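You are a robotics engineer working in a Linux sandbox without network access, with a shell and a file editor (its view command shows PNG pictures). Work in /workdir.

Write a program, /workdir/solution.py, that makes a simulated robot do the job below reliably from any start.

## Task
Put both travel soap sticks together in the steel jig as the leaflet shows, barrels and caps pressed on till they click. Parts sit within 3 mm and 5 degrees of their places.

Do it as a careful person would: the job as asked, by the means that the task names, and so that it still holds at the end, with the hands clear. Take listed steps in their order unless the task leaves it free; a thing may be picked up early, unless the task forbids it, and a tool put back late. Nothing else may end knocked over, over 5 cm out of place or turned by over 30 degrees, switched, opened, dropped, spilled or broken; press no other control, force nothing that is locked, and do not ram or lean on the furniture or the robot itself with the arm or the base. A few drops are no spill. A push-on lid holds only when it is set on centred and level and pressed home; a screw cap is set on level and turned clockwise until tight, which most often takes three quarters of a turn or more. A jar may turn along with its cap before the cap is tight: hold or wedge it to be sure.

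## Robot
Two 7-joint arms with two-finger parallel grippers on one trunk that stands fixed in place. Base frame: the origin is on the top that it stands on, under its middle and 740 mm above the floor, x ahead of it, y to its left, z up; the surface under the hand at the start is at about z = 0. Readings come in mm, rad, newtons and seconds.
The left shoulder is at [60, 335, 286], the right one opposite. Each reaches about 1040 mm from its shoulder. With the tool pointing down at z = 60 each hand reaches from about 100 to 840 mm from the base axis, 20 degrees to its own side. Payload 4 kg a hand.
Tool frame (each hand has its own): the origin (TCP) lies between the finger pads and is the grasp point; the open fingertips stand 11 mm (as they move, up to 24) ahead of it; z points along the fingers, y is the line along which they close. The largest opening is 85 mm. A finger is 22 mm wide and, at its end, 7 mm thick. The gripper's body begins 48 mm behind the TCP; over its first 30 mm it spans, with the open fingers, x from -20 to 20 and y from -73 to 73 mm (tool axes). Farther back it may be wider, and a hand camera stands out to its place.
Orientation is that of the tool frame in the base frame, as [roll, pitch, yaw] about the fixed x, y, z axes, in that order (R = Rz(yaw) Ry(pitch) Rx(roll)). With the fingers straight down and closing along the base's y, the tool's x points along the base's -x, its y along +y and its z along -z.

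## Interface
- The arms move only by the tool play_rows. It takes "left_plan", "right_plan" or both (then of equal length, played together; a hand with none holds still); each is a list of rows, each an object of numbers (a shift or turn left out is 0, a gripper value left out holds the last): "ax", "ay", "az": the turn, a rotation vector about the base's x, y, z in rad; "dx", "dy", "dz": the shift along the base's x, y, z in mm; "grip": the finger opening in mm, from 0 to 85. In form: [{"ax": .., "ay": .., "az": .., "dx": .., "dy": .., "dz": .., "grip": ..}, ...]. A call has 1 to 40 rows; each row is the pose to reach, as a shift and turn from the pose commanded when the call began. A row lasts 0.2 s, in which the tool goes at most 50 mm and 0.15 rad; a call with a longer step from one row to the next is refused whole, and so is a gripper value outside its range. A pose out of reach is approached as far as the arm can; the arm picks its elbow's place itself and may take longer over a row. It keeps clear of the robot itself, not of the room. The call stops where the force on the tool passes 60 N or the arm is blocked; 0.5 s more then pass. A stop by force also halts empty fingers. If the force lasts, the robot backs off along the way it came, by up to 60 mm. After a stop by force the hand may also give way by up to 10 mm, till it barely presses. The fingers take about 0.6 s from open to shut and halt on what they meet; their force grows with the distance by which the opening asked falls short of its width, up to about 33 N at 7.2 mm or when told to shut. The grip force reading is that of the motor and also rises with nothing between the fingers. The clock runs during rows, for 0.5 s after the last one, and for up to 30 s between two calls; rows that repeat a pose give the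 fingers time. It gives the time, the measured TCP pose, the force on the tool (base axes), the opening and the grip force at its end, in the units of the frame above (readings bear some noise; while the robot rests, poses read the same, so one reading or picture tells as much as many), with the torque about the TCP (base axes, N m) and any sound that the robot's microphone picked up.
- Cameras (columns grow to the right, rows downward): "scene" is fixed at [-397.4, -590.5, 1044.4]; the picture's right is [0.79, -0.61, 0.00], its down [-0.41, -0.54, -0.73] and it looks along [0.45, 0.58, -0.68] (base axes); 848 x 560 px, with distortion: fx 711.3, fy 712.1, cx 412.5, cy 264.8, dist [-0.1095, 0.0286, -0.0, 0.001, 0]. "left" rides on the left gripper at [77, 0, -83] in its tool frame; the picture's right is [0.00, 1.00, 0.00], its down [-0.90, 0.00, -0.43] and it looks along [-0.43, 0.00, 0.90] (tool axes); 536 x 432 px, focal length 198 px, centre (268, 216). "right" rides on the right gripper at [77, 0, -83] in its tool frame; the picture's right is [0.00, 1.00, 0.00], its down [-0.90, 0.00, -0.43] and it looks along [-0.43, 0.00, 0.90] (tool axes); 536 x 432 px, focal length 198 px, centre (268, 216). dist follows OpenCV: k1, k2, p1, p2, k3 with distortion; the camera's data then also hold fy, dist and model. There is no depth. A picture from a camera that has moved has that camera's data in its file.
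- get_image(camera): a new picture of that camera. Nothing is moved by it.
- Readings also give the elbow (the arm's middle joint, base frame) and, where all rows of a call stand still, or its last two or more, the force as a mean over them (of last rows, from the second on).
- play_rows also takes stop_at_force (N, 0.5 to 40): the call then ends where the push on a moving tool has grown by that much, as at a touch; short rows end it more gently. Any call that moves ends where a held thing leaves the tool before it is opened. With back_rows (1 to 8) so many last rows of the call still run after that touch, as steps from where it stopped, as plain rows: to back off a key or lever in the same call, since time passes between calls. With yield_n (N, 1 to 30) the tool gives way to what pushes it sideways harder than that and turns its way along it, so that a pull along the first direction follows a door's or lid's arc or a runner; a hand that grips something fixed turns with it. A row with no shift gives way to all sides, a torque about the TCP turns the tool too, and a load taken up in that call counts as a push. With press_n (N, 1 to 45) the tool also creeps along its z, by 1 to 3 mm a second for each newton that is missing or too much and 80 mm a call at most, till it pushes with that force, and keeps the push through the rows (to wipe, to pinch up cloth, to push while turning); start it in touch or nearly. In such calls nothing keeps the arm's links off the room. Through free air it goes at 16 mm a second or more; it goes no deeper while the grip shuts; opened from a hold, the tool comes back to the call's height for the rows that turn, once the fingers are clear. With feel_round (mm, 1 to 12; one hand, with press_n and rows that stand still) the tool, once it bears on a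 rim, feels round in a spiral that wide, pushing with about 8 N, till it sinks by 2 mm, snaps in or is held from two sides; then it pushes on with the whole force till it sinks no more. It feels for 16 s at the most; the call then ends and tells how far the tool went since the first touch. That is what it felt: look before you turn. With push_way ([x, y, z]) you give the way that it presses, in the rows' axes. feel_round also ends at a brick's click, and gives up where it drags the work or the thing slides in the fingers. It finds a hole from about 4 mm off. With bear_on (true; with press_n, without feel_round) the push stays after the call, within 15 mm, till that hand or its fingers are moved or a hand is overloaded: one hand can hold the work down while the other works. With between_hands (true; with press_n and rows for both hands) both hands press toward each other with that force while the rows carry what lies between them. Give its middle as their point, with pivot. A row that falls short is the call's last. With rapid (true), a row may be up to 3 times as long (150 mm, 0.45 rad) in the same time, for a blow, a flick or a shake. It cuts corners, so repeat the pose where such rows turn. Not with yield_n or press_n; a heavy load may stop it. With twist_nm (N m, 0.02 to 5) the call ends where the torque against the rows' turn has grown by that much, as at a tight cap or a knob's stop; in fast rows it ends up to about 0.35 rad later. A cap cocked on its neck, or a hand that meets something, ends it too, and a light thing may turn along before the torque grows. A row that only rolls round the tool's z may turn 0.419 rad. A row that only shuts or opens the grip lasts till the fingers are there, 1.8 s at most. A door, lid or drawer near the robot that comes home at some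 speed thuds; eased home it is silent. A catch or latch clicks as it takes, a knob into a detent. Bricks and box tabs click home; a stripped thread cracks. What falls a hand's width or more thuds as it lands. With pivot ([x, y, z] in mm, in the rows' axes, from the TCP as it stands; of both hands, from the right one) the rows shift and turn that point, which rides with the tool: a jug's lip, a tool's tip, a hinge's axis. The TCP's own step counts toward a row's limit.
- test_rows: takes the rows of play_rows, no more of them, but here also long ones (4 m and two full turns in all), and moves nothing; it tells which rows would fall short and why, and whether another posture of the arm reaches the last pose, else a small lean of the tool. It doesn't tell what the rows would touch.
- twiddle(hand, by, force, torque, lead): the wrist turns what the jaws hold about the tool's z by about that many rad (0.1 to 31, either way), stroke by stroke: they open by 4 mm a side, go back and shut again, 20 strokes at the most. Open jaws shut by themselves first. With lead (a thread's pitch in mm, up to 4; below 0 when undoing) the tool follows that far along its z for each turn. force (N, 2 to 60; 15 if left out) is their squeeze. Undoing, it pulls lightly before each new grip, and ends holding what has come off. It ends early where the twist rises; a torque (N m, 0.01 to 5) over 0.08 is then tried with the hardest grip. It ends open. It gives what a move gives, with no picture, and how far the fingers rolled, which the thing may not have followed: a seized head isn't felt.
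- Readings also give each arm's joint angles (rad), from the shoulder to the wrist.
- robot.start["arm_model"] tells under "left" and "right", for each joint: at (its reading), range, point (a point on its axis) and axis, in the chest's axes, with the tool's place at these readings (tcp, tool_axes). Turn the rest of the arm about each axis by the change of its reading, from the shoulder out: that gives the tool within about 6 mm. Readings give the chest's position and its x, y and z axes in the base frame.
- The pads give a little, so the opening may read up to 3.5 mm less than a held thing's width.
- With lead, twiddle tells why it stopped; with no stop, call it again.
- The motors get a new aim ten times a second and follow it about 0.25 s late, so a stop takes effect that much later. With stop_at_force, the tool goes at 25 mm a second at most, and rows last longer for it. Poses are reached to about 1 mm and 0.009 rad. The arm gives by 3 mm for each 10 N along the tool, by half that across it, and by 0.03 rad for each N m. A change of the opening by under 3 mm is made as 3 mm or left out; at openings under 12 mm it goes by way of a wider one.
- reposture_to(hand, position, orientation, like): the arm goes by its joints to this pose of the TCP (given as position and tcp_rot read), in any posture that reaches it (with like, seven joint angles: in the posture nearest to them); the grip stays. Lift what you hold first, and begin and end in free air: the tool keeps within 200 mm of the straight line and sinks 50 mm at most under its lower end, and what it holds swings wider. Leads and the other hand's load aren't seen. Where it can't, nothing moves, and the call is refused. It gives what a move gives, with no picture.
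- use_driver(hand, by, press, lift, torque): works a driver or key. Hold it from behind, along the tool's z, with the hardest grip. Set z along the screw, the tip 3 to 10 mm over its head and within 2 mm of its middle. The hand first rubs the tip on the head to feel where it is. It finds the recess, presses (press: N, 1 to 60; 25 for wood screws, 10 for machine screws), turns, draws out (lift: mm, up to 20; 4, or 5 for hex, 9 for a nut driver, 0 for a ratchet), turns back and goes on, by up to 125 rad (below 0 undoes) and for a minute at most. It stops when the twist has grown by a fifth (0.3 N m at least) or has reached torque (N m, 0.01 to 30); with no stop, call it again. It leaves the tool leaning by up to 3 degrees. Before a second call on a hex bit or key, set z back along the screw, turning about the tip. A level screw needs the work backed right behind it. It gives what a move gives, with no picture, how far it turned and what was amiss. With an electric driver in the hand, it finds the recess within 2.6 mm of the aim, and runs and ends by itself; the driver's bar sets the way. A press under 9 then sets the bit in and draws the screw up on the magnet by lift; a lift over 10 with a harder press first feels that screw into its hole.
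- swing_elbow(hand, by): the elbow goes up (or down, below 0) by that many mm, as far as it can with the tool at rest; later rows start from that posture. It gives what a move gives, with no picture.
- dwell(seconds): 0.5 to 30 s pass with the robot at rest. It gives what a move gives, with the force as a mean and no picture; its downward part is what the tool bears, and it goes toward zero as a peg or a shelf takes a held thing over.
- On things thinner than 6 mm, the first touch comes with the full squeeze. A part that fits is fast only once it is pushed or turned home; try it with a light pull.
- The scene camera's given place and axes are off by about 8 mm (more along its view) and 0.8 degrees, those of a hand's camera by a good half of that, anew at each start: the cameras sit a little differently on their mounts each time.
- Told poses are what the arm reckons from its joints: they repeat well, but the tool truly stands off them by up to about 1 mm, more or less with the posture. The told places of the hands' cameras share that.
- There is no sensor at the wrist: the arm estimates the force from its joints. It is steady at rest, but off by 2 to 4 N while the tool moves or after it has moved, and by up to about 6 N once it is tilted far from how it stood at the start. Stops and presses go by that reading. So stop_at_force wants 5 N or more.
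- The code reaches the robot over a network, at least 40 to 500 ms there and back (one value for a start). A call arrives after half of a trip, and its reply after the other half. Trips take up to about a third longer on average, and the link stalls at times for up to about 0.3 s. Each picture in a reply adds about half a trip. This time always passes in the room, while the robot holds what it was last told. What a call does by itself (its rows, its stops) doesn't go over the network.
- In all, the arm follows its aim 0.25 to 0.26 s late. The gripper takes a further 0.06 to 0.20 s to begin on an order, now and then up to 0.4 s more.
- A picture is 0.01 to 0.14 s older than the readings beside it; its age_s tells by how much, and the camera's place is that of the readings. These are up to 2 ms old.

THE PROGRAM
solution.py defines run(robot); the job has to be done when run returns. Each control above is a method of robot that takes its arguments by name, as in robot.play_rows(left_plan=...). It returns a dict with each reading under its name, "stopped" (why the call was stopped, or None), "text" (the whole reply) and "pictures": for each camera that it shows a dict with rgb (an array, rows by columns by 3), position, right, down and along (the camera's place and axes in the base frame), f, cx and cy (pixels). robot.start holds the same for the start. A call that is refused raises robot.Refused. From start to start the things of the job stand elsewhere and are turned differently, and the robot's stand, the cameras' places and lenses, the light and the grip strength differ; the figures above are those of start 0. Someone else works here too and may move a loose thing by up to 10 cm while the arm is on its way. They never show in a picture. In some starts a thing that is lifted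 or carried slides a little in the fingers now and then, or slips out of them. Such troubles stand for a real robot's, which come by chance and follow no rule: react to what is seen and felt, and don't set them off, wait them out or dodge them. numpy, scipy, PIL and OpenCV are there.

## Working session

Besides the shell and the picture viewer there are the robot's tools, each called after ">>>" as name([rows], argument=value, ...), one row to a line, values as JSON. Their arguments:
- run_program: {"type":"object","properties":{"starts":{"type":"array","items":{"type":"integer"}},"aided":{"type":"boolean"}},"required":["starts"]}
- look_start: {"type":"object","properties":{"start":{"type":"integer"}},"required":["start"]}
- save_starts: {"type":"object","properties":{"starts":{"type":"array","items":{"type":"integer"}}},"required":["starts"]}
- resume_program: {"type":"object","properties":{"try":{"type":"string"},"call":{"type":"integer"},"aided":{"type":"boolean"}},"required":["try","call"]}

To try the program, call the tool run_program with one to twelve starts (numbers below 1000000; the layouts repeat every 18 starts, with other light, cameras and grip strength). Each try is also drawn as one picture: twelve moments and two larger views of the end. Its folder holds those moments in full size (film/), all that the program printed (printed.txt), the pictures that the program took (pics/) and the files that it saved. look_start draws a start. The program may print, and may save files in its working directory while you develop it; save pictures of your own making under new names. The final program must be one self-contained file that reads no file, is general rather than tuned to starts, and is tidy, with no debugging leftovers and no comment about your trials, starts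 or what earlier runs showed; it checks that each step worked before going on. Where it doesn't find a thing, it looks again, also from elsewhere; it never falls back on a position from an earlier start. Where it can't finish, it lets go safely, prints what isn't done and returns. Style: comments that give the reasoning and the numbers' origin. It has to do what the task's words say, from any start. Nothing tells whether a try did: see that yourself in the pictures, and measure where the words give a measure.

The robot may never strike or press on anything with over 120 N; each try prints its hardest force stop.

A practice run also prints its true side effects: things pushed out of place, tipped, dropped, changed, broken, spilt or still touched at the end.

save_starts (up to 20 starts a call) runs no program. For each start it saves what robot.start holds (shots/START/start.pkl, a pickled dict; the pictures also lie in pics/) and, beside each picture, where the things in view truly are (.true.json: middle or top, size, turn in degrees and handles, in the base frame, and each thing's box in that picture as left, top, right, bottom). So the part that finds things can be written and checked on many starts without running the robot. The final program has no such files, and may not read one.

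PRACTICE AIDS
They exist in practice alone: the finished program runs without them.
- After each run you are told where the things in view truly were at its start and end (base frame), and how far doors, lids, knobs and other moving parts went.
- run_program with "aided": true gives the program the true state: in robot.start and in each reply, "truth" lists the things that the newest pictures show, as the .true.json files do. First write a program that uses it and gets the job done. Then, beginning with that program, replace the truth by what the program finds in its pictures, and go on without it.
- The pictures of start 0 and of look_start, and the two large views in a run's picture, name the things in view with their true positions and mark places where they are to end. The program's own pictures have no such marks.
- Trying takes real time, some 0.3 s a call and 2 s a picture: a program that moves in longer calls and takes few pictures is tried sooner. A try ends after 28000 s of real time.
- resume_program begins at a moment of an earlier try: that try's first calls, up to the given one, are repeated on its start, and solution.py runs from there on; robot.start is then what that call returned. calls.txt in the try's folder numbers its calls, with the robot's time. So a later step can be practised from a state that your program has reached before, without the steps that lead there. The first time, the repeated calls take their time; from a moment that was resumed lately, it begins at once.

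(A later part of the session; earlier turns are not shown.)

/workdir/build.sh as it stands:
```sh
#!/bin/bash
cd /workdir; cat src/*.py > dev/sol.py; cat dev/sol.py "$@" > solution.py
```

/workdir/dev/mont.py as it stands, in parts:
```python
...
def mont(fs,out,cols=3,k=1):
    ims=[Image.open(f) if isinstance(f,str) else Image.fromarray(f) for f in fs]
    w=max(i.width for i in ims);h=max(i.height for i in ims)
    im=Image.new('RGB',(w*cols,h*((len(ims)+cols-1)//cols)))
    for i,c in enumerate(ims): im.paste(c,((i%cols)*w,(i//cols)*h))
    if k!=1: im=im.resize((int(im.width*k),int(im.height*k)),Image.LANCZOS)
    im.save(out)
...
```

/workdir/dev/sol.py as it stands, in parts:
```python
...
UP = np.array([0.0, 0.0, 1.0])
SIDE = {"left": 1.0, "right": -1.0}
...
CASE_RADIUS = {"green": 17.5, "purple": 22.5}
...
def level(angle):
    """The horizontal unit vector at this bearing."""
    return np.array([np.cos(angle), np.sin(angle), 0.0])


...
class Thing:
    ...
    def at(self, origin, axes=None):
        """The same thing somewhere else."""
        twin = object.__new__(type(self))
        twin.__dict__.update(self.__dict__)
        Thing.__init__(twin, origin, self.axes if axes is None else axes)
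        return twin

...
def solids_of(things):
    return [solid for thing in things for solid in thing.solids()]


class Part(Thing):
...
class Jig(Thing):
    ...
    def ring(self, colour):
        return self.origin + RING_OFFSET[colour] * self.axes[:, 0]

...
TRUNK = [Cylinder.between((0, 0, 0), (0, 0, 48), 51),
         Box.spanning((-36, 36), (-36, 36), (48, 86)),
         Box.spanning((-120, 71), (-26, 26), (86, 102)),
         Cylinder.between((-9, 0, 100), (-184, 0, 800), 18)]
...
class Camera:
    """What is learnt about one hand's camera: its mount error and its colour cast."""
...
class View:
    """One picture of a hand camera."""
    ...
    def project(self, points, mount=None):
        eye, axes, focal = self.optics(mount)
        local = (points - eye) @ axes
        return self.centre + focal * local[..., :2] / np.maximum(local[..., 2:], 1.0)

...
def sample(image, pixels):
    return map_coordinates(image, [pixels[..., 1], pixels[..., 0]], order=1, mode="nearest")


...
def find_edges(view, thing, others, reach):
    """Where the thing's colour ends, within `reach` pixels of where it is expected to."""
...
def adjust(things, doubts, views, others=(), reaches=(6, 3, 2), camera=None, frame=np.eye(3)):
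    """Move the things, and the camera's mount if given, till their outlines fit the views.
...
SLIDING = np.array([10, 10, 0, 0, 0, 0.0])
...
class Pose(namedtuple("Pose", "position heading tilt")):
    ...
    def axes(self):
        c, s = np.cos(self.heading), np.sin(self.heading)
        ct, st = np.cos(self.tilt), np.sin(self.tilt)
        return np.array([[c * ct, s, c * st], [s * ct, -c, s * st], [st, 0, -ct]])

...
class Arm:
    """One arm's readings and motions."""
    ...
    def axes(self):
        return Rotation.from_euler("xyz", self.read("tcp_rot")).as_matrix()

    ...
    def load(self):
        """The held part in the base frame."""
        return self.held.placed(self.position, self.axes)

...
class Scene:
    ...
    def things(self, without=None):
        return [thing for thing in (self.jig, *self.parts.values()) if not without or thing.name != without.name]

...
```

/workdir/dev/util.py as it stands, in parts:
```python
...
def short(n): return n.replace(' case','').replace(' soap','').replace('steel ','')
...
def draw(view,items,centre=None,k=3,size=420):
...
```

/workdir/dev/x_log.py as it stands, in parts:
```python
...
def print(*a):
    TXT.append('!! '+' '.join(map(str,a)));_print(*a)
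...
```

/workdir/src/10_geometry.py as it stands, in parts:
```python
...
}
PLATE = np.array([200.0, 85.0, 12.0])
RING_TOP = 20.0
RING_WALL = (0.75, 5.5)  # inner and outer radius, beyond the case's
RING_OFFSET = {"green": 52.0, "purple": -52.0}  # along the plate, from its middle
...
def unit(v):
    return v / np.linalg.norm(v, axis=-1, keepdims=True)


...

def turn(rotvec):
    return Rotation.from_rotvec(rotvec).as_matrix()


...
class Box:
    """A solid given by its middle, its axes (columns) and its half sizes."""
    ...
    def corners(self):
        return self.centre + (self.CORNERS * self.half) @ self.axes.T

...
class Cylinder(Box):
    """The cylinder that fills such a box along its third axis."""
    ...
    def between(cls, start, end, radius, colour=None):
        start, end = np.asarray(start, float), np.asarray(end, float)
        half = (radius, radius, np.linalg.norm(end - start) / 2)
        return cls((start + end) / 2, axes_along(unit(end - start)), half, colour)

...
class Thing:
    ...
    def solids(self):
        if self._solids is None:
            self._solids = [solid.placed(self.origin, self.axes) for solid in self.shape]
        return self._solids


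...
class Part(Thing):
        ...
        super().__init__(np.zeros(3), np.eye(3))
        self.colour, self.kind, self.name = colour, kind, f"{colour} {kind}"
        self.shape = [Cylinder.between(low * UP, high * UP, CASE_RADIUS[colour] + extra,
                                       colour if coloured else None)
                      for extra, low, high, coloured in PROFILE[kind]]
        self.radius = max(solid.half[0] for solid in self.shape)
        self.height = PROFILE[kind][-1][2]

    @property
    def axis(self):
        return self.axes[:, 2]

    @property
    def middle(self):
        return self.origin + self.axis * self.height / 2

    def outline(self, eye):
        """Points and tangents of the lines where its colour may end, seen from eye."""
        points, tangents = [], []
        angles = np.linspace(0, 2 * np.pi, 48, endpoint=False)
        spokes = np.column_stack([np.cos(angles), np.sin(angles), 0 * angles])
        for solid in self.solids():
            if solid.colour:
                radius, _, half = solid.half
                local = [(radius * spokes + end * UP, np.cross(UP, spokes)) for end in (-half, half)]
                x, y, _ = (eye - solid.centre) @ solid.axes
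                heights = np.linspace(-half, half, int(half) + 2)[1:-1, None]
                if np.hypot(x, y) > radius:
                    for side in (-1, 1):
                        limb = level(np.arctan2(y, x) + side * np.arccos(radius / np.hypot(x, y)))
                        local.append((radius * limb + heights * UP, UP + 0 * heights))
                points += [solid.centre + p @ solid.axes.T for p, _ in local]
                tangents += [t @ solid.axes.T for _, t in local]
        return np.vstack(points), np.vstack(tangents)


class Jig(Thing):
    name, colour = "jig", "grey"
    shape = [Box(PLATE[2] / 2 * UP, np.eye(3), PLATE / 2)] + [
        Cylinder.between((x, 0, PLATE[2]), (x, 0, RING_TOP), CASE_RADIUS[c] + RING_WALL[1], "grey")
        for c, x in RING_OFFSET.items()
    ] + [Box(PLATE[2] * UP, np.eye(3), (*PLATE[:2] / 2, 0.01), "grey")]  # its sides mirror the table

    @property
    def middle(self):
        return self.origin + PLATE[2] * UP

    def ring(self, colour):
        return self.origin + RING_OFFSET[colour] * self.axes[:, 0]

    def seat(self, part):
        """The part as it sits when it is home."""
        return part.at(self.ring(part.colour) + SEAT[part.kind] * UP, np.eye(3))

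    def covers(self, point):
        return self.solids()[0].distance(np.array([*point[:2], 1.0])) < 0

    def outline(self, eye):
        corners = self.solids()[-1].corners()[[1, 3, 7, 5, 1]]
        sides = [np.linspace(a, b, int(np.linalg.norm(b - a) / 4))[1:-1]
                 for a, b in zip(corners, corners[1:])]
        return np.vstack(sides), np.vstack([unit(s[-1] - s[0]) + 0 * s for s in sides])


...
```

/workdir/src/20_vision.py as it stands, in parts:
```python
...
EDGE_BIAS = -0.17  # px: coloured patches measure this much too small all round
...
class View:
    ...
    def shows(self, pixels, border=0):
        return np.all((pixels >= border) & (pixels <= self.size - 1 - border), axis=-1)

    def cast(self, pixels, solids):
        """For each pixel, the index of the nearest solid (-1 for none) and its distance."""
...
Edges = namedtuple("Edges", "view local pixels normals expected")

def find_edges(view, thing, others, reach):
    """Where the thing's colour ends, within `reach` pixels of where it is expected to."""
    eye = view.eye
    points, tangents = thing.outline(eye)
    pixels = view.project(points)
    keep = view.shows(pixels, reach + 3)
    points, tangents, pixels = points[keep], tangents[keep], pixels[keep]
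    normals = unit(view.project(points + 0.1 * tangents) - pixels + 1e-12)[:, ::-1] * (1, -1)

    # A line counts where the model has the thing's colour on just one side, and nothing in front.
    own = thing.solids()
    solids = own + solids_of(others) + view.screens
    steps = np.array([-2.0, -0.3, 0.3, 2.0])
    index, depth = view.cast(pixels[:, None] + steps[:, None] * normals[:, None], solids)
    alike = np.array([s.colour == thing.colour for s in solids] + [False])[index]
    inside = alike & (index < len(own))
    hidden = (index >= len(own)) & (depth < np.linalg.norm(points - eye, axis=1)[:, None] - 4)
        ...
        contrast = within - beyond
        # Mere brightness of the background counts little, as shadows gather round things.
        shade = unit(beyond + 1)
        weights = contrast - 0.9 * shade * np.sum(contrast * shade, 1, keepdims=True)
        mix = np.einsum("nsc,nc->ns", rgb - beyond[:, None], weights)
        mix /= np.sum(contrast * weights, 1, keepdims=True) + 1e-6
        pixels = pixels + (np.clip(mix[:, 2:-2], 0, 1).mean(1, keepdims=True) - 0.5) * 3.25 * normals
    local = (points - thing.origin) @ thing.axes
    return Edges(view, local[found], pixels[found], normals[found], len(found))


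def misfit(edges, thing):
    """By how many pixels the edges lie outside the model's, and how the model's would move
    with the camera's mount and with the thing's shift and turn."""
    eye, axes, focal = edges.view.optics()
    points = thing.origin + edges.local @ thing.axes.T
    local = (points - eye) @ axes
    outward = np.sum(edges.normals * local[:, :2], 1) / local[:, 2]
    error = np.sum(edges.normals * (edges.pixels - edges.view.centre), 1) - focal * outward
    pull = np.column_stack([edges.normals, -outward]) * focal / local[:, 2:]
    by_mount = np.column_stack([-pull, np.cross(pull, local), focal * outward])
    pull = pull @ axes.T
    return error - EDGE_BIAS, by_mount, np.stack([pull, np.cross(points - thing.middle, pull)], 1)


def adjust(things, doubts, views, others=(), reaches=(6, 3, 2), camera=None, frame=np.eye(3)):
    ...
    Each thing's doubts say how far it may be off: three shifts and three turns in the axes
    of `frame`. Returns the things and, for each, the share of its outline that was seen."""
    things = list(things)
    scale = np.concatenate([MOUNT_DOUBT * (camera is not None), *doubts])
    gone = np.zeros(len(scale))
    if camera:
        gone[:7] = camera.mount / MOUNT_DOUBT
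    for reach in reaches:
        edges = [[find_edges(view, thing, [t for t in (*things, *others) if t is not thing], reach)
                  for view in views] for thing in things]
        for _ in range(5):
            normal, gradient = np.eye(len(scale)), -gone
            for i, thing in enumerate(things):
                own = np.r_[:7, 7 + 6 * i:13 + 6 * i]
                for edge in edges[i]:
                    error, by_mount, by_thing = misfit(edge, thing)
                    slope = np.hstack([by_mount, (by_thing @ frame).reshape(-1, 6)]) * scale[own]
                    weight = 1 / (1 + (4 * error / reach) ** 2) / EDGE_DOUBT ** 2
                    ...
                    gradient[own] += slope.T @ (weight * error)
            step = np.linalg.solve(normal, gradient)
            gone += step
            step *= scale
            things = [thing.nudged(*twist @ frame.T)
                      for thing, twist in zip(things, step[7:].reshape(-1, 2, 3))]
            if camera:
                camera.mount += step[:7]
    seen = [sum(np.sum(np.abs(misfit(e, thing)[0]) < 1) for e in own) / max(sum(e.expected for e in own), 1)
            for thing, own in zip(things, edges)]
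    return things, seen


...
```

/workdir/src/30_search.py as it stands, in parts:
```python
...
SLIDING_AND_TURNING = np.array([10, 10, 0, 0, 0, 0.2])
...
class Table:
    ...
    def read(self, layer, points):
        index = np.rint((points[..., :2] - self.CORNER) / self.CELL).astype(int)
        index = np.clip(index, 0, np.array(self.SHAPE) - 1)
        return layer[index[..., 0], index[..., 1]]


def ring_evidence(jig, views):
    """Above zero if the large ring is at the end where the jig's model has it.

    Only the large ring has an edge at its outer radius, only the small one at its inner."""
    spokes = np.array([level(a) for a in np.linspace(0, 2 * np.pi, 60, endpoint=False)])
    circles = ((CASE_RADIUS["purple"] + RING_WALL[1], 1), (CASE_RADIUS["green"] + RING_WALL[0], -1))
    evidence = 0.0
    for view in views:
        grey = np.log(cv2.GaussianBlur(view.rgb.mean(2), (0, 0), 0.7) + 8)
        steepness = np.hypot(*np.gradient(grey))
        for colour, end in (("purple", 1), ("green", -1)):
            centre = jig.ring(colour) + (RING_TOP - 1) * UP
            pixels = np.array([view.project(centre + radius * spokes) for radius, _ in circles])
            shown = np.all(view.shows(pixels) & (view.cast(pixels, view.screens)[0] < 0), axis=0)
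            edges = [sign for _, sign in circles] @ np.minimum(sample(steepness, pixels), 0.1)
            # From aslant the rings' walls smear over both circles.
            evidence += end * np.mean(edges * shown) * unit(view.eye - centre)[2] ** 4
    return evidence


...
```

```bash
cd /workdir && head -90 runs/011_start2/notes.txt | cut -c1-220
```

```text
[40/9]MOVE green foot right tilt 0 pick 90 place 90 goal [188.8 -82.5  14. ] [0. 0. 1.]
[44/10]  measure green foot d[-0.2  0.   0. ] lean 0.0 seen 0.99 err[ 0.7 -0.7 -0.3] tilt 0
[46/10]  width 34.8
[47/11]  measure green foot d[ 0.8 -0.3  0. ] lean 0.0 seen 0.94 err[ 0.5 -1.  -0.3] tilt 0
[51/12]  held green foot d[ 0.1 -0.7 -1. ] lean 0.7 seen 0.97 err[ 0.7 -1.5 -1.6] tilt 0
[51/12]  jig jig d[ 0.6 -0.9  0. ] lean 0.0 seen 0.99 err[ 0.7 -1.4  2. ] tilt 0
[53/13]  held green foot d[-0.  -0.4 -0.4] lean 0.1 seen 0.92 err[ 0.4 -1.3 -0.1] tilt 0
[53/13]  jig jig d[-0.6  0.3  0. ] lean 0.0 seen 0.99 err[ 0.2 -1.1  2. ] tilt 0
[54/13]  aligned [ 0.8 -0.  -0.3]
[55/13]  felt -0.1 [ 0.9 -1.5  0.2] [-0.4 -0.5 -0.1]
[58/14]  measure green foot d[-0.5  3.   4.4] lean 0.0 seen 0.62 err[0.2 1.9 4. ] tilt 0
[63/14]MOVE green foot left tilt 0 pick -75 place -75 goal [188.7 -83.1  14. ] [0. 0. 1.]
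[67/15]  measure green foot d[ 0.1 -4.3  0. ] lean 0.0 seen 0.68 err[ 0.3 -2.4  4. ] tilt 0
[69/15]  width 34.5
[70/16]  measure green foot d[-1.1 -0.9  0. ] lean 0.0 seen 0.73 err[-0.7 -3.3  4. ] tilt 1
[74/17]  held green foot d[-0.5  4.7 -5.1] lean 0.9 seen 0.93 err[-1.   1.3 -0.7] tilt 1
[74/17]  jig jig d[-1.3  2.7  0. ] lean 0.0 seen 0.98 err[-1.2  1.6  2. ] tilt 0
[76/18]  held green foot d[-0.1 -0.1  0.1] lean 0.5 seen 0.94 err[-1.4  1.5 -1.3] tilt 1
[76/18]  jig jig d[-0.4  0.1  0. ] lean 0.0 seen 0.98 err[-1.6  1.7  2. ] tilt 0
[77/18]  aligned [ 0.6 -0.2  0.1]
[78/18]  felt -0.5 [-0.6  3.4 -0.4] [-0.5 -0.4 -0.5]
[81/19]  measure green foot d[-0.5 -0.3 -1.8] lean 0.0 seen 0.81 err[-1.4  1.5 -2.2] tilt 0
[86/19]MOVE purple foot right tilt 0 pick 45 place 45 goal [151.8  17.6  14. ] [0. 0. 1.]
[90/20]  measure purple foot d[-0.3  0.1  0. ] lean 0.0 seen 0.94 err[ 0.4 -1.2 -0.3] tilt 0
[92/20]  width 44.7
[93/21]  measure purple foot d[ 0.1 -1.   0. ] lean 0.0 seen 0.89 err[-0.5 -1.1 -0.3] tilt 1
[97/22]  held purple foot d[-0.4 -0.4 -0.6] lean 0.8 seen 0.93 err[-0.7 -1.5 -0.1] tilt 1
[97/22]  jig jig d[ 1.3 -3.5  0. ] lean 0.0 seen 1.00 err[-0.2 -1.8  2. ] tilt 0
[99/23]  held purple foot d[0.3 0.3 0.3] lean 1.2 seen 0.89 err[ 0.1 -1.4  0.3] tilt 1
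[99/23]  jig jig d[-0.1 -0.4  0. ] lean 0.0 seen 0.99 err[-0.4 -2.2  2. ] tilt 0
[100/23]  aligned [-0.  -0.2  0.4]
[101/23]  felt 0.3 [ 1.  -1.8  0.8] [-0.   0.9  0.3]
[104/24]  measure purple foot d[2.  3.3 3.4] lean 0.0 seen 0.70 err[2. 1. 3.] tilt 0
[109/24]MOVE purple foot right tilt 0 pick 45 place 45 goal [153.1  13.7  14. ] [0. 0. 1.]
[112/25]  measure purple foot d[-0.8  0.2  0. ] lean 0.0 seen 0.83 err[1.3 1.3 3. ] tilt 0
[114/25]  width 44.7
[115/26]  measure purple foot d[1.6 0.3 0. ] lean 0.0 seen 0.75 err[2.9 1.6 3. ] tilt 0
[119/27]  held purple foot d[-3.7 -3.  -3.6] lean 0.2 seen 0.95 err[-0.1 -1.5 -0.2] tilt 0
[119/27]  jig jig d[0.2 0.4 0. ] lean 0.0 seen 1.00 err[-0.1 -1.8  2. ] tilt 0
  #120 play_rows stopped in row 16 (right hand): the held thing left the tool; the commanded pose is now the measured one []
!! the purple foot slipped out of the fingers
[161/37]MOVE green barrel right tilt 0 pick 75 place 75 goal [187.9 -82.9  31. ] [0. 0. 1.]
[165/38]  measure green barrel d[0.2 1.1 0. ] lean 0.0 seen 0.98 err[ 0.1 -0.7  0. ] tilt 0
[167/38]  width 33.9
[168/39]  measure green barrel d[ 0.9 -0.3  0. ] lean 0.0 seen 1.00 err[-0. -1.  0.] tilt 0
[172/40]  held green barrel d[ 0.  -0.3  0.4] lean 1.0 seen 1.00 err[ 0.2 -1.1  0.1] tilt 0
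[172/40]  jig jig d[ 0.6 -1.5  0. ] lean 0.0 seen 0.93 err[ 0.8 -2.1  2. ] tilt 0
[172/40]  base green foot d[-0.1  1.2  0. ] lean 0.0 seen 0.41 err[ 0.4 -1.2 -2.2] tilt 0
[174/41]  held green barrel d[-0.  -0.3  0. ] lean 0.9 seen 1.00 err[ 0.3 -1.1 -0.4] tilt 0
[174/41]  jig jig d[-0.  -0.4  0. ] lean 0.0 seen 0.93 err[ 0.8 -2.5  2. ] tilt 0
[174/41]  base green foot d[-0.9  1.1  0. ] lean 0.0 seen 0.50 err[-0.6 -0.6 -2.2] tilt 0
[175/41]  aligned [-0.2 -0.   0. ]
[176/41]  felt 5.7 [ 1.1 -2.6  1.2] [0.4 0.3 5.7]
[178/42]  held green barrel d[-0.1 -0.4  0.1] lean 1.0 seen 1.00 err[ 0.3 -1.   0.2] tilt 0
[178/42]  jig jig d[-0.3  0.1  0. ] lean 0.0 seen 0.88 err[ 0.5 -2.4  2. ] tilt 0
[178/42]  base green foot d[-0.2  0.4  0. ] lean 0.0 seen 0.81 err[-1.  -0.1 -2.2] tilt 0
[179/42]  aligned [ 0.7  0.  -0.6]
[180/42]  felt 5.2 [ 0.6 -1.1  0. ] [0.3 0.7 5.2]
  #181 play_rows None ['heard: snap']
[181/42]  pressed True [-1.9  0.6 -0.5] [0.  0.6 1.3]
[184/43]  measure green barrel d[ 0.2  0.9 -1. ] lean 0.0 seen 0.98 err[ 0.3 -1.5 -1. ] tilt 0
[189/43]MOVE purple barrel left tilt 0 pick -90 place -45 goal [153.8  14.5  31. ] [0. 0. 1.]
[194/44]  measure purple barrel d[-1.4  1.4  0. ] lean 0.0 seen 0.85 err[-1.2  1.3  0. ] tilt 0
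[196/44]  width 44.1
[197/45]  measure purple barrel d[-1.1 -0.1  0. ] lean 0.0 seen 0.96 err[-1.3  1.2  0. ] tilt 0
[201/46]  held purple barrel d[-0.5  0.4  2.5] lean 1.0 seen 1.00 err[-0.7 -0.5  2.3] tilt 0
[201/46]  jig jig d[-2.7  3.5  0. ] lean 0.0 seen 0.99 err[-2.2  1.1  2. ] tilt 0
[201/46]  base purple foot d[ 0.7 -0.6  0. ] lean 0.0 seen 0.50 err[-1.1  0.4 -2.4] tilt 0
[203/47]  held purple barrel d[-0.1 -0.1 -0.8] lean 0.3 seen 0.98 err[-1.9  0.1  1.4] tilt 1
[203/47]  jig jig d[-0.3 -0.1  0. ] lean 0.0 seen 1.00 err[-2.4  1.   2. ] tilt 0
[203/47]  base purple foot d[ 1.7 -0.5  0. ] lean 0.0 seen 0.81 err[ 0.3 -0.2 -2.4] tilt 0
[204/47]  aligned [-0.5 -0.6  0.1]
[205/47]  felt 7.8 [-1.   0.   2.5] [-1.  -0.7  7.8]
[207/48]  held purple barrel d[-0.4  0.2 -0.7] lean 0.3 seen 0.95 err[-1.6 -0.3  1.4] tilt 1
[207/48]  jig jig d[-0.1 -0.1  0. ] lean 0.0 seen 1.00 err[-2.6  0.9  2. ] tilt 0
[207/48]  base purple foot d[ 0.5 -0.5  0. ] lean 0.0 seen 0.82 err[-1.4  0.2 -3.4] tilt 3
[208/48]  aligned [-0.5  0.3  0.2]
[209/48]  felt 7.7 [-1.9  1.   2.1] [-1.4 -0.   7.7]
[211/49]  held purple barrel d[-0.   0.1 -0.6] lean 0.5 seen 0.93 err[-1.2  0.2  1.3] tilt 1
[211/49]  jig jig d[0.3 0.  0. ] lean 0.0 seen 1.00 err[-2.2  0.9  2. ] tilt 0
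[211/49]  base purple foot d[ 0. -0.  0.] lean 0.0 seen 0.33 err[-1.   0.2 -3.4] tilt 6
[212/49]  aligned [1.6 0.1 0.1]
[213/49]  felt 7.8 [-1.8  2.2  1.9] [0.6 0.1 7.8]
[215/50]  held purple barrel d[-0.2  0.1 -0.6] lean 0.6 seen 0.98 err[-1.7 -0.2  1.5] tilt 1
[215/50]  jig jig d[-0.2 -0.1  0. ] lean 0.0 seen 1.00 err[-2.4  0.8  2. ] tilt 0
[215/50]  base purple foot d[ 0.1 -0.2  0. ] lean 0.0 seen 0.62 err[-1.1 -0.1 -3.4] tilt 4
[216/50]  aligned [ 0.2 -0.2  0. ]
[217/50]  felt 8.2 [-2.6  1.   2.2] [-0.6 -0.6  8.2]
[219/51]  held purple barrel d[-0.3  0.1 -0.6] lean 0.3 seen 0.95 err[-2.   0.   1.8] tilt 1
[219/51]  jig jig d[ 0. -0.  0.] lean 0.0 seen 1.00 err[-2.4  0.8  2. ] tilt 0
```

```bash
cd /workdir && cat >> dev/util.py <<'E'
def unpk(p):
    if p is None: return None
    n,o,a=p
    return Jig(o,a) if n=='jig' else Part(*n.split()).at(o,a)
def lview(l):
    c=Camera();c.mount=l['mount'].copy();c.cast=l['cast'];A={h:Arm(None,h,l['state']) for h in SIDE}
    v=View(l['pic'],c,TRUNK+solids_of(A.values()));v.arm=A[l['cam']];v.things={p[0]:unpk(p) for p in l['things']};v.load=unpk(l['load'])
    v.truth={short(t['name']):t for t in l['truth'] or []};return v
def llog(f): return pickle.load(open((f if '/' in f else glob.glob('/workdir/runs/'+f)[0])+'/log.pkl','rb'))
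E
cat > dev/show.py <<'E'
from util import *
L=llog(sys.argv[1]);ims=[]
for a in sys.argv[2:]:
    i,n,k=a.split(':');n=n.replace('_',' ');v=lview(L[int(i)]);t=v.things.get(n) or v.load
    oth=[o for o in [*v.things.values(),v.load] if o and o is not t]
    ims.append(draw(v,[(find_edges(v,t,oth,3),t)],t.middle,float(k),400))
mont(ims,'v.png',4)
E
python3 dev/show.py 011_start2 14:green_foot:6 15:green_foot:6 24:purple_foot:5 40:green_foot:6 41:green_foot:5 46:purple_foot:5 47:purple_foot:4 49:purple_foot:4
```

```text
(no output)
```

View /workdir/v.png

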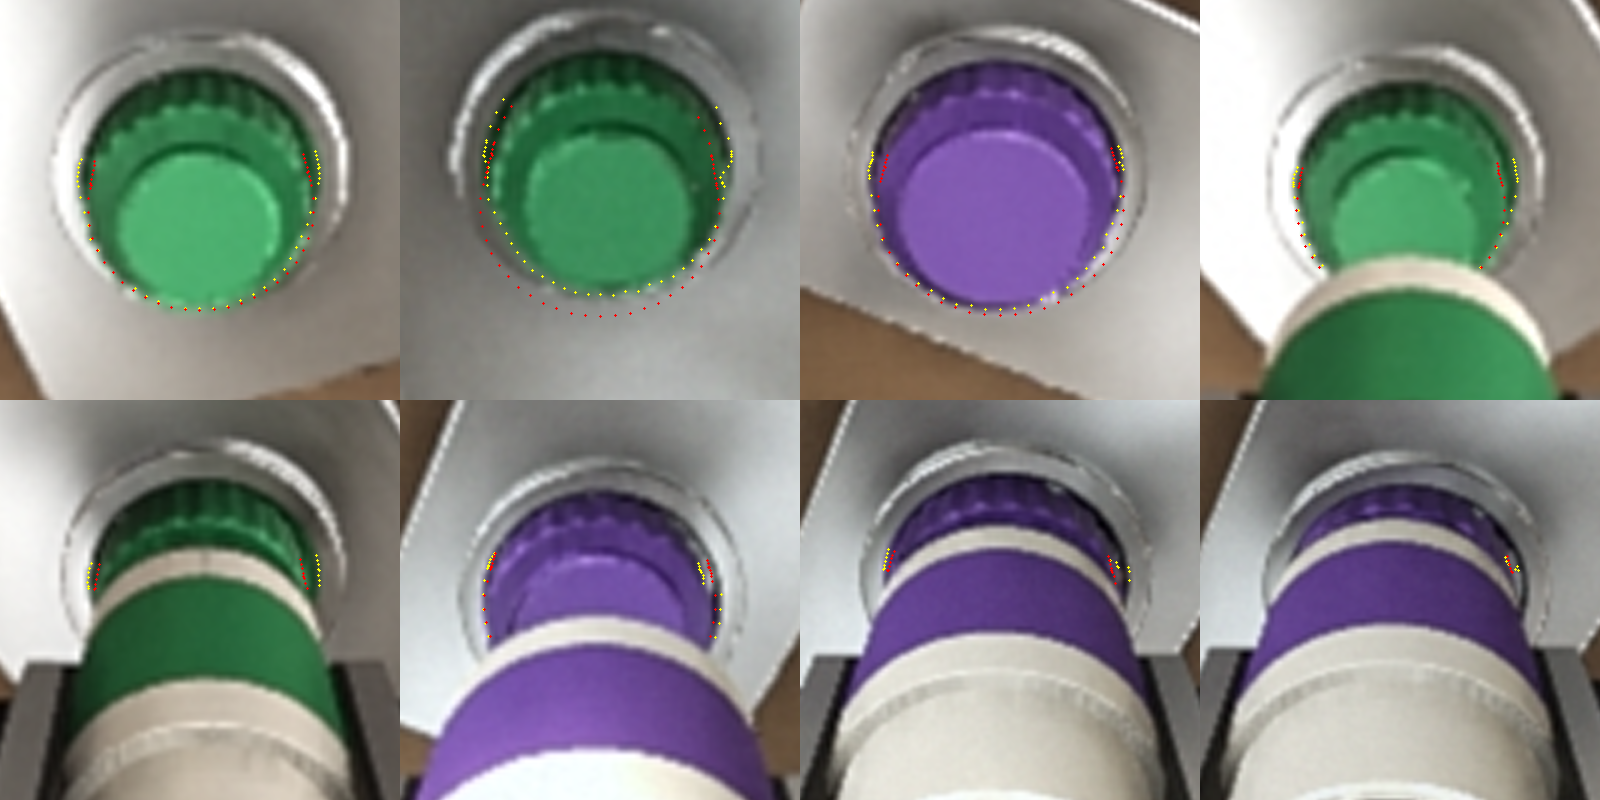

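```bash
cd /workdir && cat > dev/t.py <<'E'
from util import *
L=llog('011_start2')
for i in [24,27,37,46,47,48,49,50,51,52,53,54]:
    v=lview(L[i]);T=v.truth
    print(i,[(T[n]['centre'],T[n].get('tilt'),T[n]['foot_top_z'],T[n]['yaw']) for n in('purple foot','purple barrel')],v.arm.position)
print(T['jig'],T['purple foot'])
ims=[]
for i in (22,23): 
    v=lview(L[i]);ims.append(draw(v,[],v.things['jig'].ring('purple')+15*UP,6,500))
v=lview(L[12]);ims.append(draw(v,[],v.things['jig'].ring('purple')+15*UP,6,500))
v=lview(L[38]);ims.append(draw(v,[],v.things['green barrel'].middle,5,500))
v=lview(L[44]);ims.append(draw(v,[],v.things['purple barrel'].middle,4,500))
v=lview(L[21]);ims.append(draw(v,[],v.things['purple foot'].middle,5,500))
mont(ims,'v.png',3)
E
python3 dev/t.py; tail -28 runs/011_start2/notes.txt | grep -E "felt|press"
```

```text
24 [([153.0, 16.0, 26.0], 0, [14.0, 37.0], 87.0), ([40.0, -95.0, 30.0], 0, [0.0, 60.0], -11.0)] [153.3  14.8 104.3]
27 [([149.0, 13.0, 93.0], 0, [81.0, 105.0], 86.0), ([40.0, -95.0, 30.0], 0, [0.0, 60.0], -11.0)] [151.1  14.5 115.7]
37 [([153.0, 17.0, 26.0], 0, [14.0, 37.0], 76.0), ([40.0, -95.0, 30.0], 0, [0.0, 60.0], -11.0)] [ 289.6 -329.5  280.3]
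46 [([153.0, 17.0, 26.0], 0, [14.0, 37.0], 76.0), ([155.0, 14.0, 115.0], 0, [85.0, 145.0], 33.0)] [154.7  14.6 121.8]
47 [([153.0, 17.0, 26.0], 0, [14.0, 37.0], 76.0), ([153.0, 18.0, 69.0], 1, [39.0, 100.0], 33.0)] [151.7  19.3  75.6]
48 [([155.0, 16.0, 27.0], 3, [13.0, 40.0], 77.0), ([155.0, 17.0, 69.0], 1, [39.0, 99.0], 33.0)] [154.2  17.6  75.6]
49 [([155.0, 16.0, 27.0], 6, [13.0, 42.0], 77.0), ([156.0, 16.0, 70.0], 1, [39.0, 100.0], 33.0)] [155.1  17.2  76.3]
50 [([155.0, 16.0, 27.0], 4, [13.0, 40.0], 77.0), ([155.0, 17.0, 69.0], 1, [38.0, 99.0], 32.0)] [153.9  17.8  75.5]
51 [([155.0, 16.0, 27.0], 4, [13.0, 41.0], 78.0), ([156.0, 17.0, 69.0], 1, [39.0, 100.0], 33.0)] [154.7  18.   75.9]
52 [([153.0, 16.0, 26.0], 2, [14.0, 39.0], 77.0), ([152.0, 16.0, 69.0], 1, [39.0, 99.0], 32.0)] [151.   16.6  75.3]
53 [([154.0, 17.0, 26.0], 2, [14.0, 38.0], 75.0), ([154.0, 18.0, 69.0], 1, [38.0, 99.0], 33.0)] [152.9  18.6  75.4]
54 [([152.0, 16.0, 27.0], 4, [13.0, 40.0], 72.0), ([151.0, 16.0, 69.0], 1, [39.0, 100.0], 32.0)] [150.   16.8  75.9]
{'name': 'steel jig', 'centre': [171.0, -33.0, 10.0], 'size': [200.0, 85.0, 20.0], 'yaw': -70.0, 'tilt': 0, 'foot_top_z': [0.0, 20.0]} {'name': 'purple case foot', 'centre': [152.0, 16.0, 27.0], 'size': [45.0, 45.0, 23.0], 'yaw': 72.0, 'tilt': 4, 'foot_top_z': [13.0, 40.0]}
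[233/54]  felt 8.1 [1.7 1.1 1.5] [ 0.5 -0.5  8.1]
[237/55]  felt 7.9 [-1.2  1.9  1.1] [-0.3  0.5  7.9]
```

View /workdir/v.png

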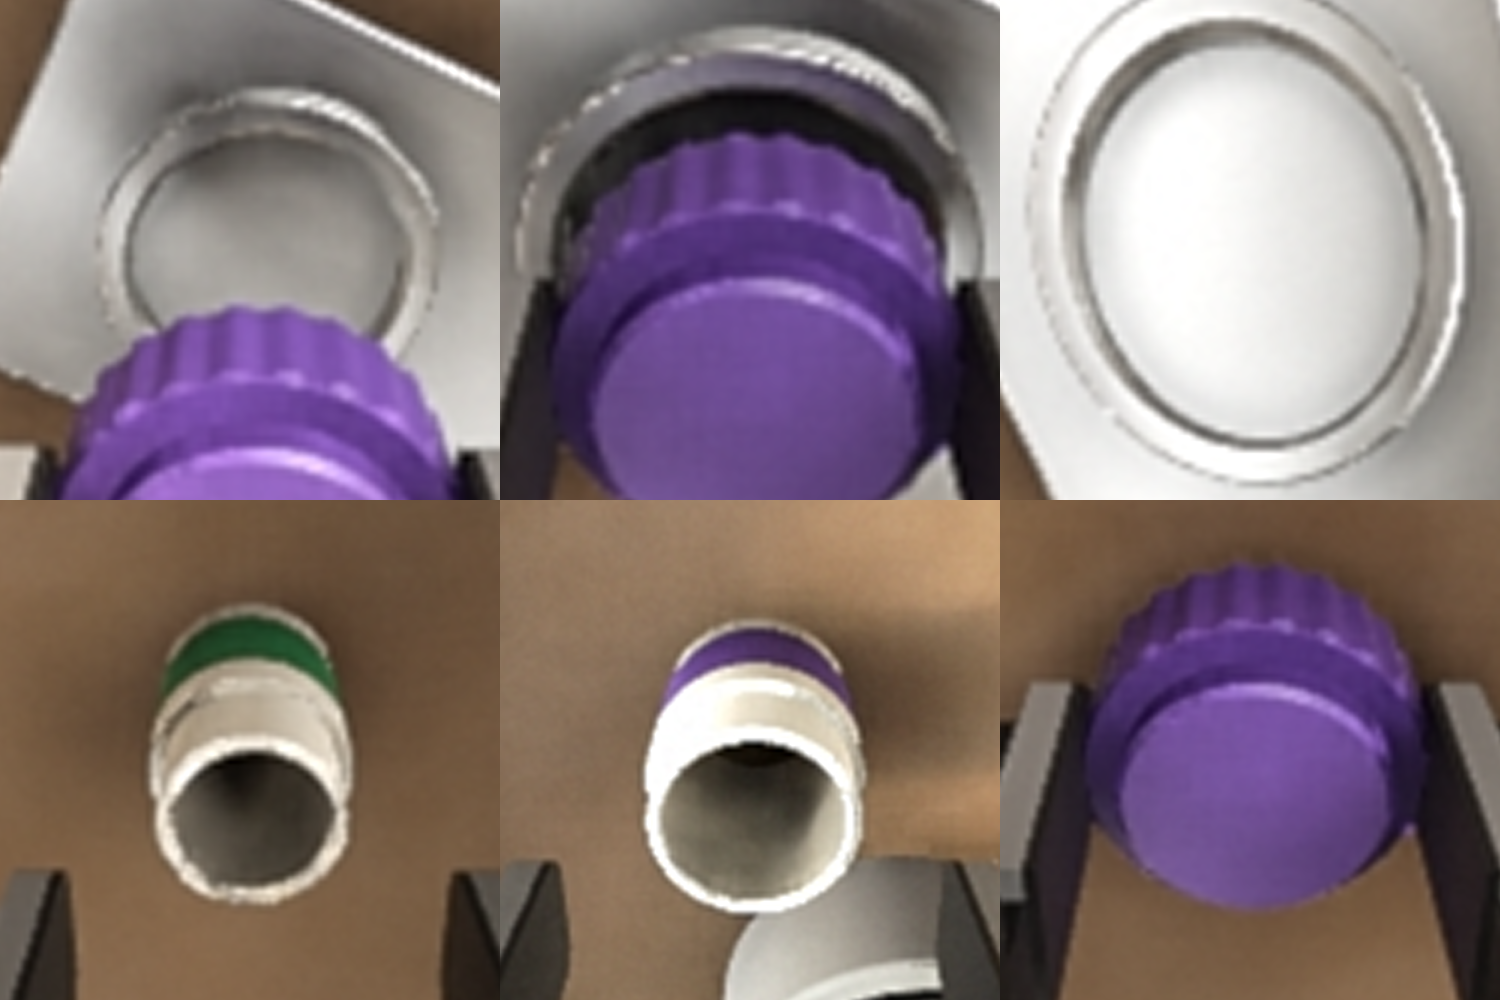

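```bash
cd /workdir && cat > dev/t.py <<'E'
from util import *
import matplotlib; matplotlib.use('Agg')
E
python3 dev/t.py 2>&1 | tail -1; cat > dev/t.py <<'E'
from util import *
L=llog('011_start2');ims=[]
def polar(v,t,z,r0):
    ang=np.linspace(-np.pi,np.pi,360)+np.arctan2(*(v.eye-t.origin)[1::-1]);rr=r0+np.linspace(5,-5,201)
    P=t.origin+z*UP+rr[:,None,None]*np.array([level(a) for a in ang])[None]
    px=v.project(P);im=np.stack([sample(v.rgb[...,c],px) for c in range(3)],-1).clip(0,255).astype('u1')
    im[::20,::6]=(255,255,0);im[100,::2]=(255,0,0);return im
for i,n in [(10,'green foot'),(11,'green foot'),(20,'purple foot'),(21,'purple foot'),(38,'green barrel'),(39,'green barrel'),(44,'purple barrel'),(45,'purple barrel')]:
    v=lview(L[i]);t=v.things[n];(t,),_=adjust([t],[SLIDING],[v]);R=CASE_RADIUS[t.colour]
    ims.append(polar(v,t,t.height,R-5))
for i,n in [(11,'green foot'),(21,'purple foot'),(39,'green barrel'),(45,'purple barrel')]:
    v=lview(L[i]);t=v.things[n];ims.append(draw(v,[],t.middle+8*UP,1.3,201))
mont(ims,'v.png',4)
E
python3 dev/t.py
```

```text
ModuleNotFoundError: No module named 'matplotlib'
```

View /workdir/v.png

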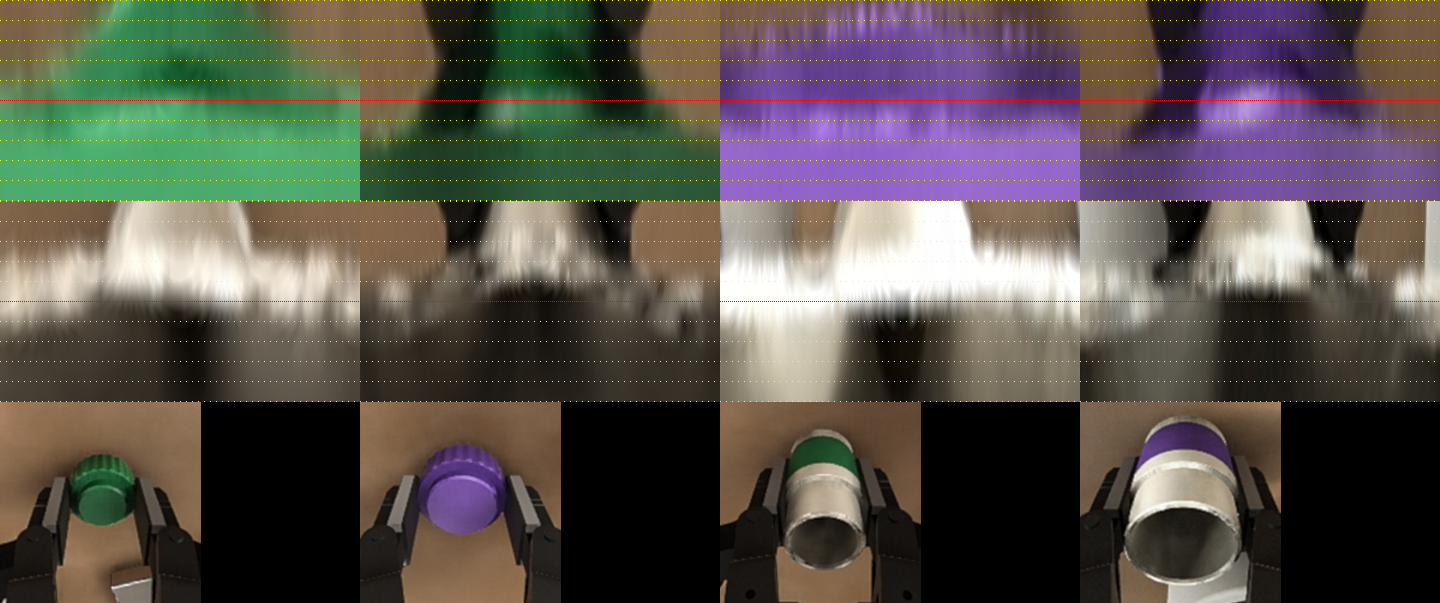

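```bash
cd /workdir && python3 - <<'E'
p='/workdir/src/10_geometry.py';s=open(p).read()
s=s.replace('''PLATE = np.array''','''# Circles on top where the brightness jumps: (radius beyond the case's, height, +1 if lighter inside).
RIM = {"foot": (-5.5, 22.3, 1), "barrel": (-5.1, 60.0, -1)}
PLATE = np.array''')
s=s.replace('''        angles = np.linspace(0, 2 * np.pi, 48, endpoint=False)
        spokes = np.column_stack([np.cos(angles), np.sin(angles), 0 * angles])
''','').replace("(radius * spokes + end * UP, np.cross(UP, spokes))","(radius * SPOKES + end * UP, np.cross(UP, SPOKES))")
s=s.replace('''def turn(rotvec)''','''SPOKES = np.array([level(angle) for angle in np.linspace(0, 2 * np.pi, 48, endpoint=False)])


def turn(rotvec)''')
a=s.index("    shape = [Box(PLATE[2] / 2");b=s.index("    @property",a)
s=s[:a]+'''    # The plate's sides mirror the table, and the gap round a foot takes on the foot's colour.
    shape = [Box(PLATE[2] / 2 * UP, np.eye(3), PLATE / 2),
             Box(PLATE[2] * UP, np.eye(3), (*PLATE[:2] / 2, 0.01), "grey")]
    shape += [Cylinder.between((x, 0, PLATE[2]), (x, 0, top), CASE_RADIUS[case] + extra, tint)
              for case, x in RING_OFFSET.items()
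              for extra, top, tint in ((RING_WALL[1], RING_TOP, "grey"), (3, RING_TOP + 0.01, case))]

'''+s[b:]
s=s.replace("self.solids()[-1].corners()","self.solids()[1].corners()")
open(p,'w').write(s)

p='/workdir/src/20_vision.py';s=open(p).read()
s=s.replace('''def find_edges(view, thing, others, reach):
    """Where the thing's colour ends, within `reach` pixels of where it is expected to."""
    eye = view.eye
    points, tangents = thing.outline(eye)
    pixels = view.project(points)
    keep = view.shows(pixels, reach + 3)
    points, tangents, pixels = points[keep], tangents[keep], pixels[keep]
    normals = unit(view.project(points + 0.1 * tangents) - pixels + 1e-12)[:, ::-1] * (1, -1)
''','''def traced(view, points, tangents, reach):
    """Those points of a line that are well within the picture, their pixels and its normals."""
    pixels = view.project(points)
    normals = unit(view.project(points + 0.1 * tangents) - pixels + 1e-12)[:, ::-1] * (-1, 1)
    keep = view.shows(pixels, reach + 3)
    return points[keep], pixels[keep], normals[keep]


def rim_edges(view, part, others, reach):
    """Where the brightness jumps at the part's rim, which is what the next part has to meet."""
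    extra, height, sign = RIM[part.kind]
    circle = (CASE_RADIUS[part.colour] + extra) * SPOKES + height * UP
    points, pixels, normals = traced(view, part.origin + circle @ part.axes.T,
                                     np.cross(UP, SPOKES) @ part.axes.T, reach)
    steps = np.arange(-reach - 1, reach + 1.1, 0.25)
    lines = pixels[:, None] + steps[:, None] * normals[:, None]
    depth = view.cast(lines[:, [0, -1]], solids_of(others) + view.screens)[1]
    brightness = sample(view.rgb.mean(2), lines)
    jump = sign * (brightness[:, :-8] - brightness[:, 8:])
    offset = steps[4:-4][jump.argmax(1)]
    found = ((depth.min(1) > np.linalg.norm(points - view.eye, axis=1)) & (np.abs(offset) < reach)
             & (jump.max(1) > 0.15 * brightness.mean(1)) & (unit(view.eye - points) @ part.axis > 0.4))
    pixels = pixels + offset[:, None] * normals
    return Edges(view, ((points - part.origin) @ part.axes)[found], pixels[found], normals[found], 0)


def colour_edges(view, thing, others, reach):
    """Where the thing's colour ends, within `reach` pixels of where it is expected to."""
    eye = view.eye
    points, pixels, normals = traced(view, *thing.outline(eye), reach)
''')
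s=s.replace('''    return Edges(view, local[found], pixels[found], normals[found], len(found))
''','''    return Edges(view, local[found], (pixels - EDGE_BIAS * normals)[found], normals[found], len(found))


def find_edges(views, thing, others, reach):
    finders = [colour_edges] + [rim_edges] * (thing.kind in RIM and reach <= 3)  # rims are easily mistaken
    return [finder(view, thing, others, reach) for view in views for finder in finders]
''')
s=s.replace("return error - EDGE_BIAS, by_mount","return error, by_mount")
s=s.replace('''        edges = [[find_edges(view, thing, [t for t in (*things, *others) if t is not thing], reach)
                  for view in views] for thing in things]''','''        edges = [find_edges(views, thing, [t for t in (*things, *others) if t is not thing], reach)
                 for thing in things]''')
s=s.replace('''    seen = [sum(np.sum(np.abs(misfit(e, thing)[0]) < 1) for e in own) / max(sum(e.expected for e in own), 1)
            for thing, own in zip(things, edges)]''','''    seen = [sum(np.sum(np.abs(misfit(edge, thing)[0]) < 1) for edge in own if edge.expected)
            / max(sum(edge.expected for edge in own), 1) for thing, own in zip(things, edges)]''')
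open(p,'w').write(s)
p='/workdir/src/10_geometry.py';s=open(p).read()
s=s.replace('name, colour = "jig", "grey"','name, kind, colour = "jig", "jig", "grey"')
open(p,'w').write(s)
p='/workdir/src/30_search.py';s=open(p).read()
s=s.replace("    spokes = np.array([level(a) for a in np.linspace(0, 2 * np.pi, 60, endpoint=False)])\n","").replace("radius * spokes","radius * SPOKES")
open(p,'w').write(s)
E
./build.sh dev/x_log.py
cat > dev/show.py <<'E'
from util import *
L=llog(sys.argv[1]);ims=[]
for a in sys.argv[2:]:
    i,n,k=a.split(':');n=n.replace('_',' ');v=lview(L[int(i)]);t=v.things.get(n) or v.load
    oth=[o for o in [*v.things.values(),v.load] if o and o is not t]
    ims.append(draw(v,[(e,t) for e in find_edges([v],t,oth,3)],t.middle,float(k),400))
mont(ims,'v.png',4)
E
cat > dev/t.py <<'E'
from util import *
L=llog('011_start2');ims=[]
for i,n in [(14,'green foot'),(15,'green foot'),(24,'purple foot'),(25,'purple foot'),(40,'green foot'),(41,'green foot'),(46,'purple foot'),(47,'purple foot'),(38,'green barrel'),(39,'green barrel'),(43,'green barrel'),(45,'purple barrel')]:
    v=lview(L[i]);t=v.things[n];oth=[o for o in [*v.things.values(),v.load] if o and o is not t]
    (oth[0],),_=adjust([oth[0]],[SLIDING_AND_TURNING],[v],oth[1:]+[t])
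    if t.origin[2]>5:t=oth[0].seat(t)
    t0=t
    (t,),s=adjust([t],[SLIDING],[v],oth,(3,2));print(i,L[i]['cam'],n,t.middle-v.truth[n]['centre'],t.origin-t0.origin,np.array(s))
    ims.append(draw(v,[(e,t) for e in find_edges([v],t,oth,2)],t.middle,np.linalg.norm(t.middle-v.eye)/t.radius/1.6*(.6 if t.kind=='barrel' else 1),360))
mont(ims,'v.png',4)
E
python3 dev/t.py
```

```text
14 right green foot [ 0.4  -0.85 -0.35] [-0.56  0.35  0.  ] [1.]
15 left green foot [-0.53  0.29 -0.35] [-0.06 -1.37  0.  ] [1.]
24 right purple foot [ 0.29 -0.67 -0.35] [-0.06  1.19  0.  ] [1.]
25 right purple foot [ 0.12 -0.95 -0.35] [-0.04  0.96  0.  ] [1.]
40 right green foot [ 1.01 -0.89 -0.35] [-0.39  1.15  0.  ] [1.]
41 right green foot [ 1.32 -2.46 -0.35] [0. 0. 0.] [0.]
46 left purple foot [-0.36  0.17 -0.35] [1.34 0.16 0.  ] [0.]
47 left purple foot [-2.   -0.1  -0.35] [0. 0. 0.] [0.]
38 right green barrel [ 0.37 -0.47  0.  ] [0.51 1.35 0.  ] [0.93]
39 right green barrel [-0.18 -0.95  0.  ] [ 0.75 -0.26  0.  ] [0.97]
43 right green barrel [ 0.62 -0.42  0.  ] [0.4 1.6 0. ] [0.81]
45 left purple barrel [-1.22  1.12  0.  ] [-1.04 -0.22  0.  ] [0.91]
```

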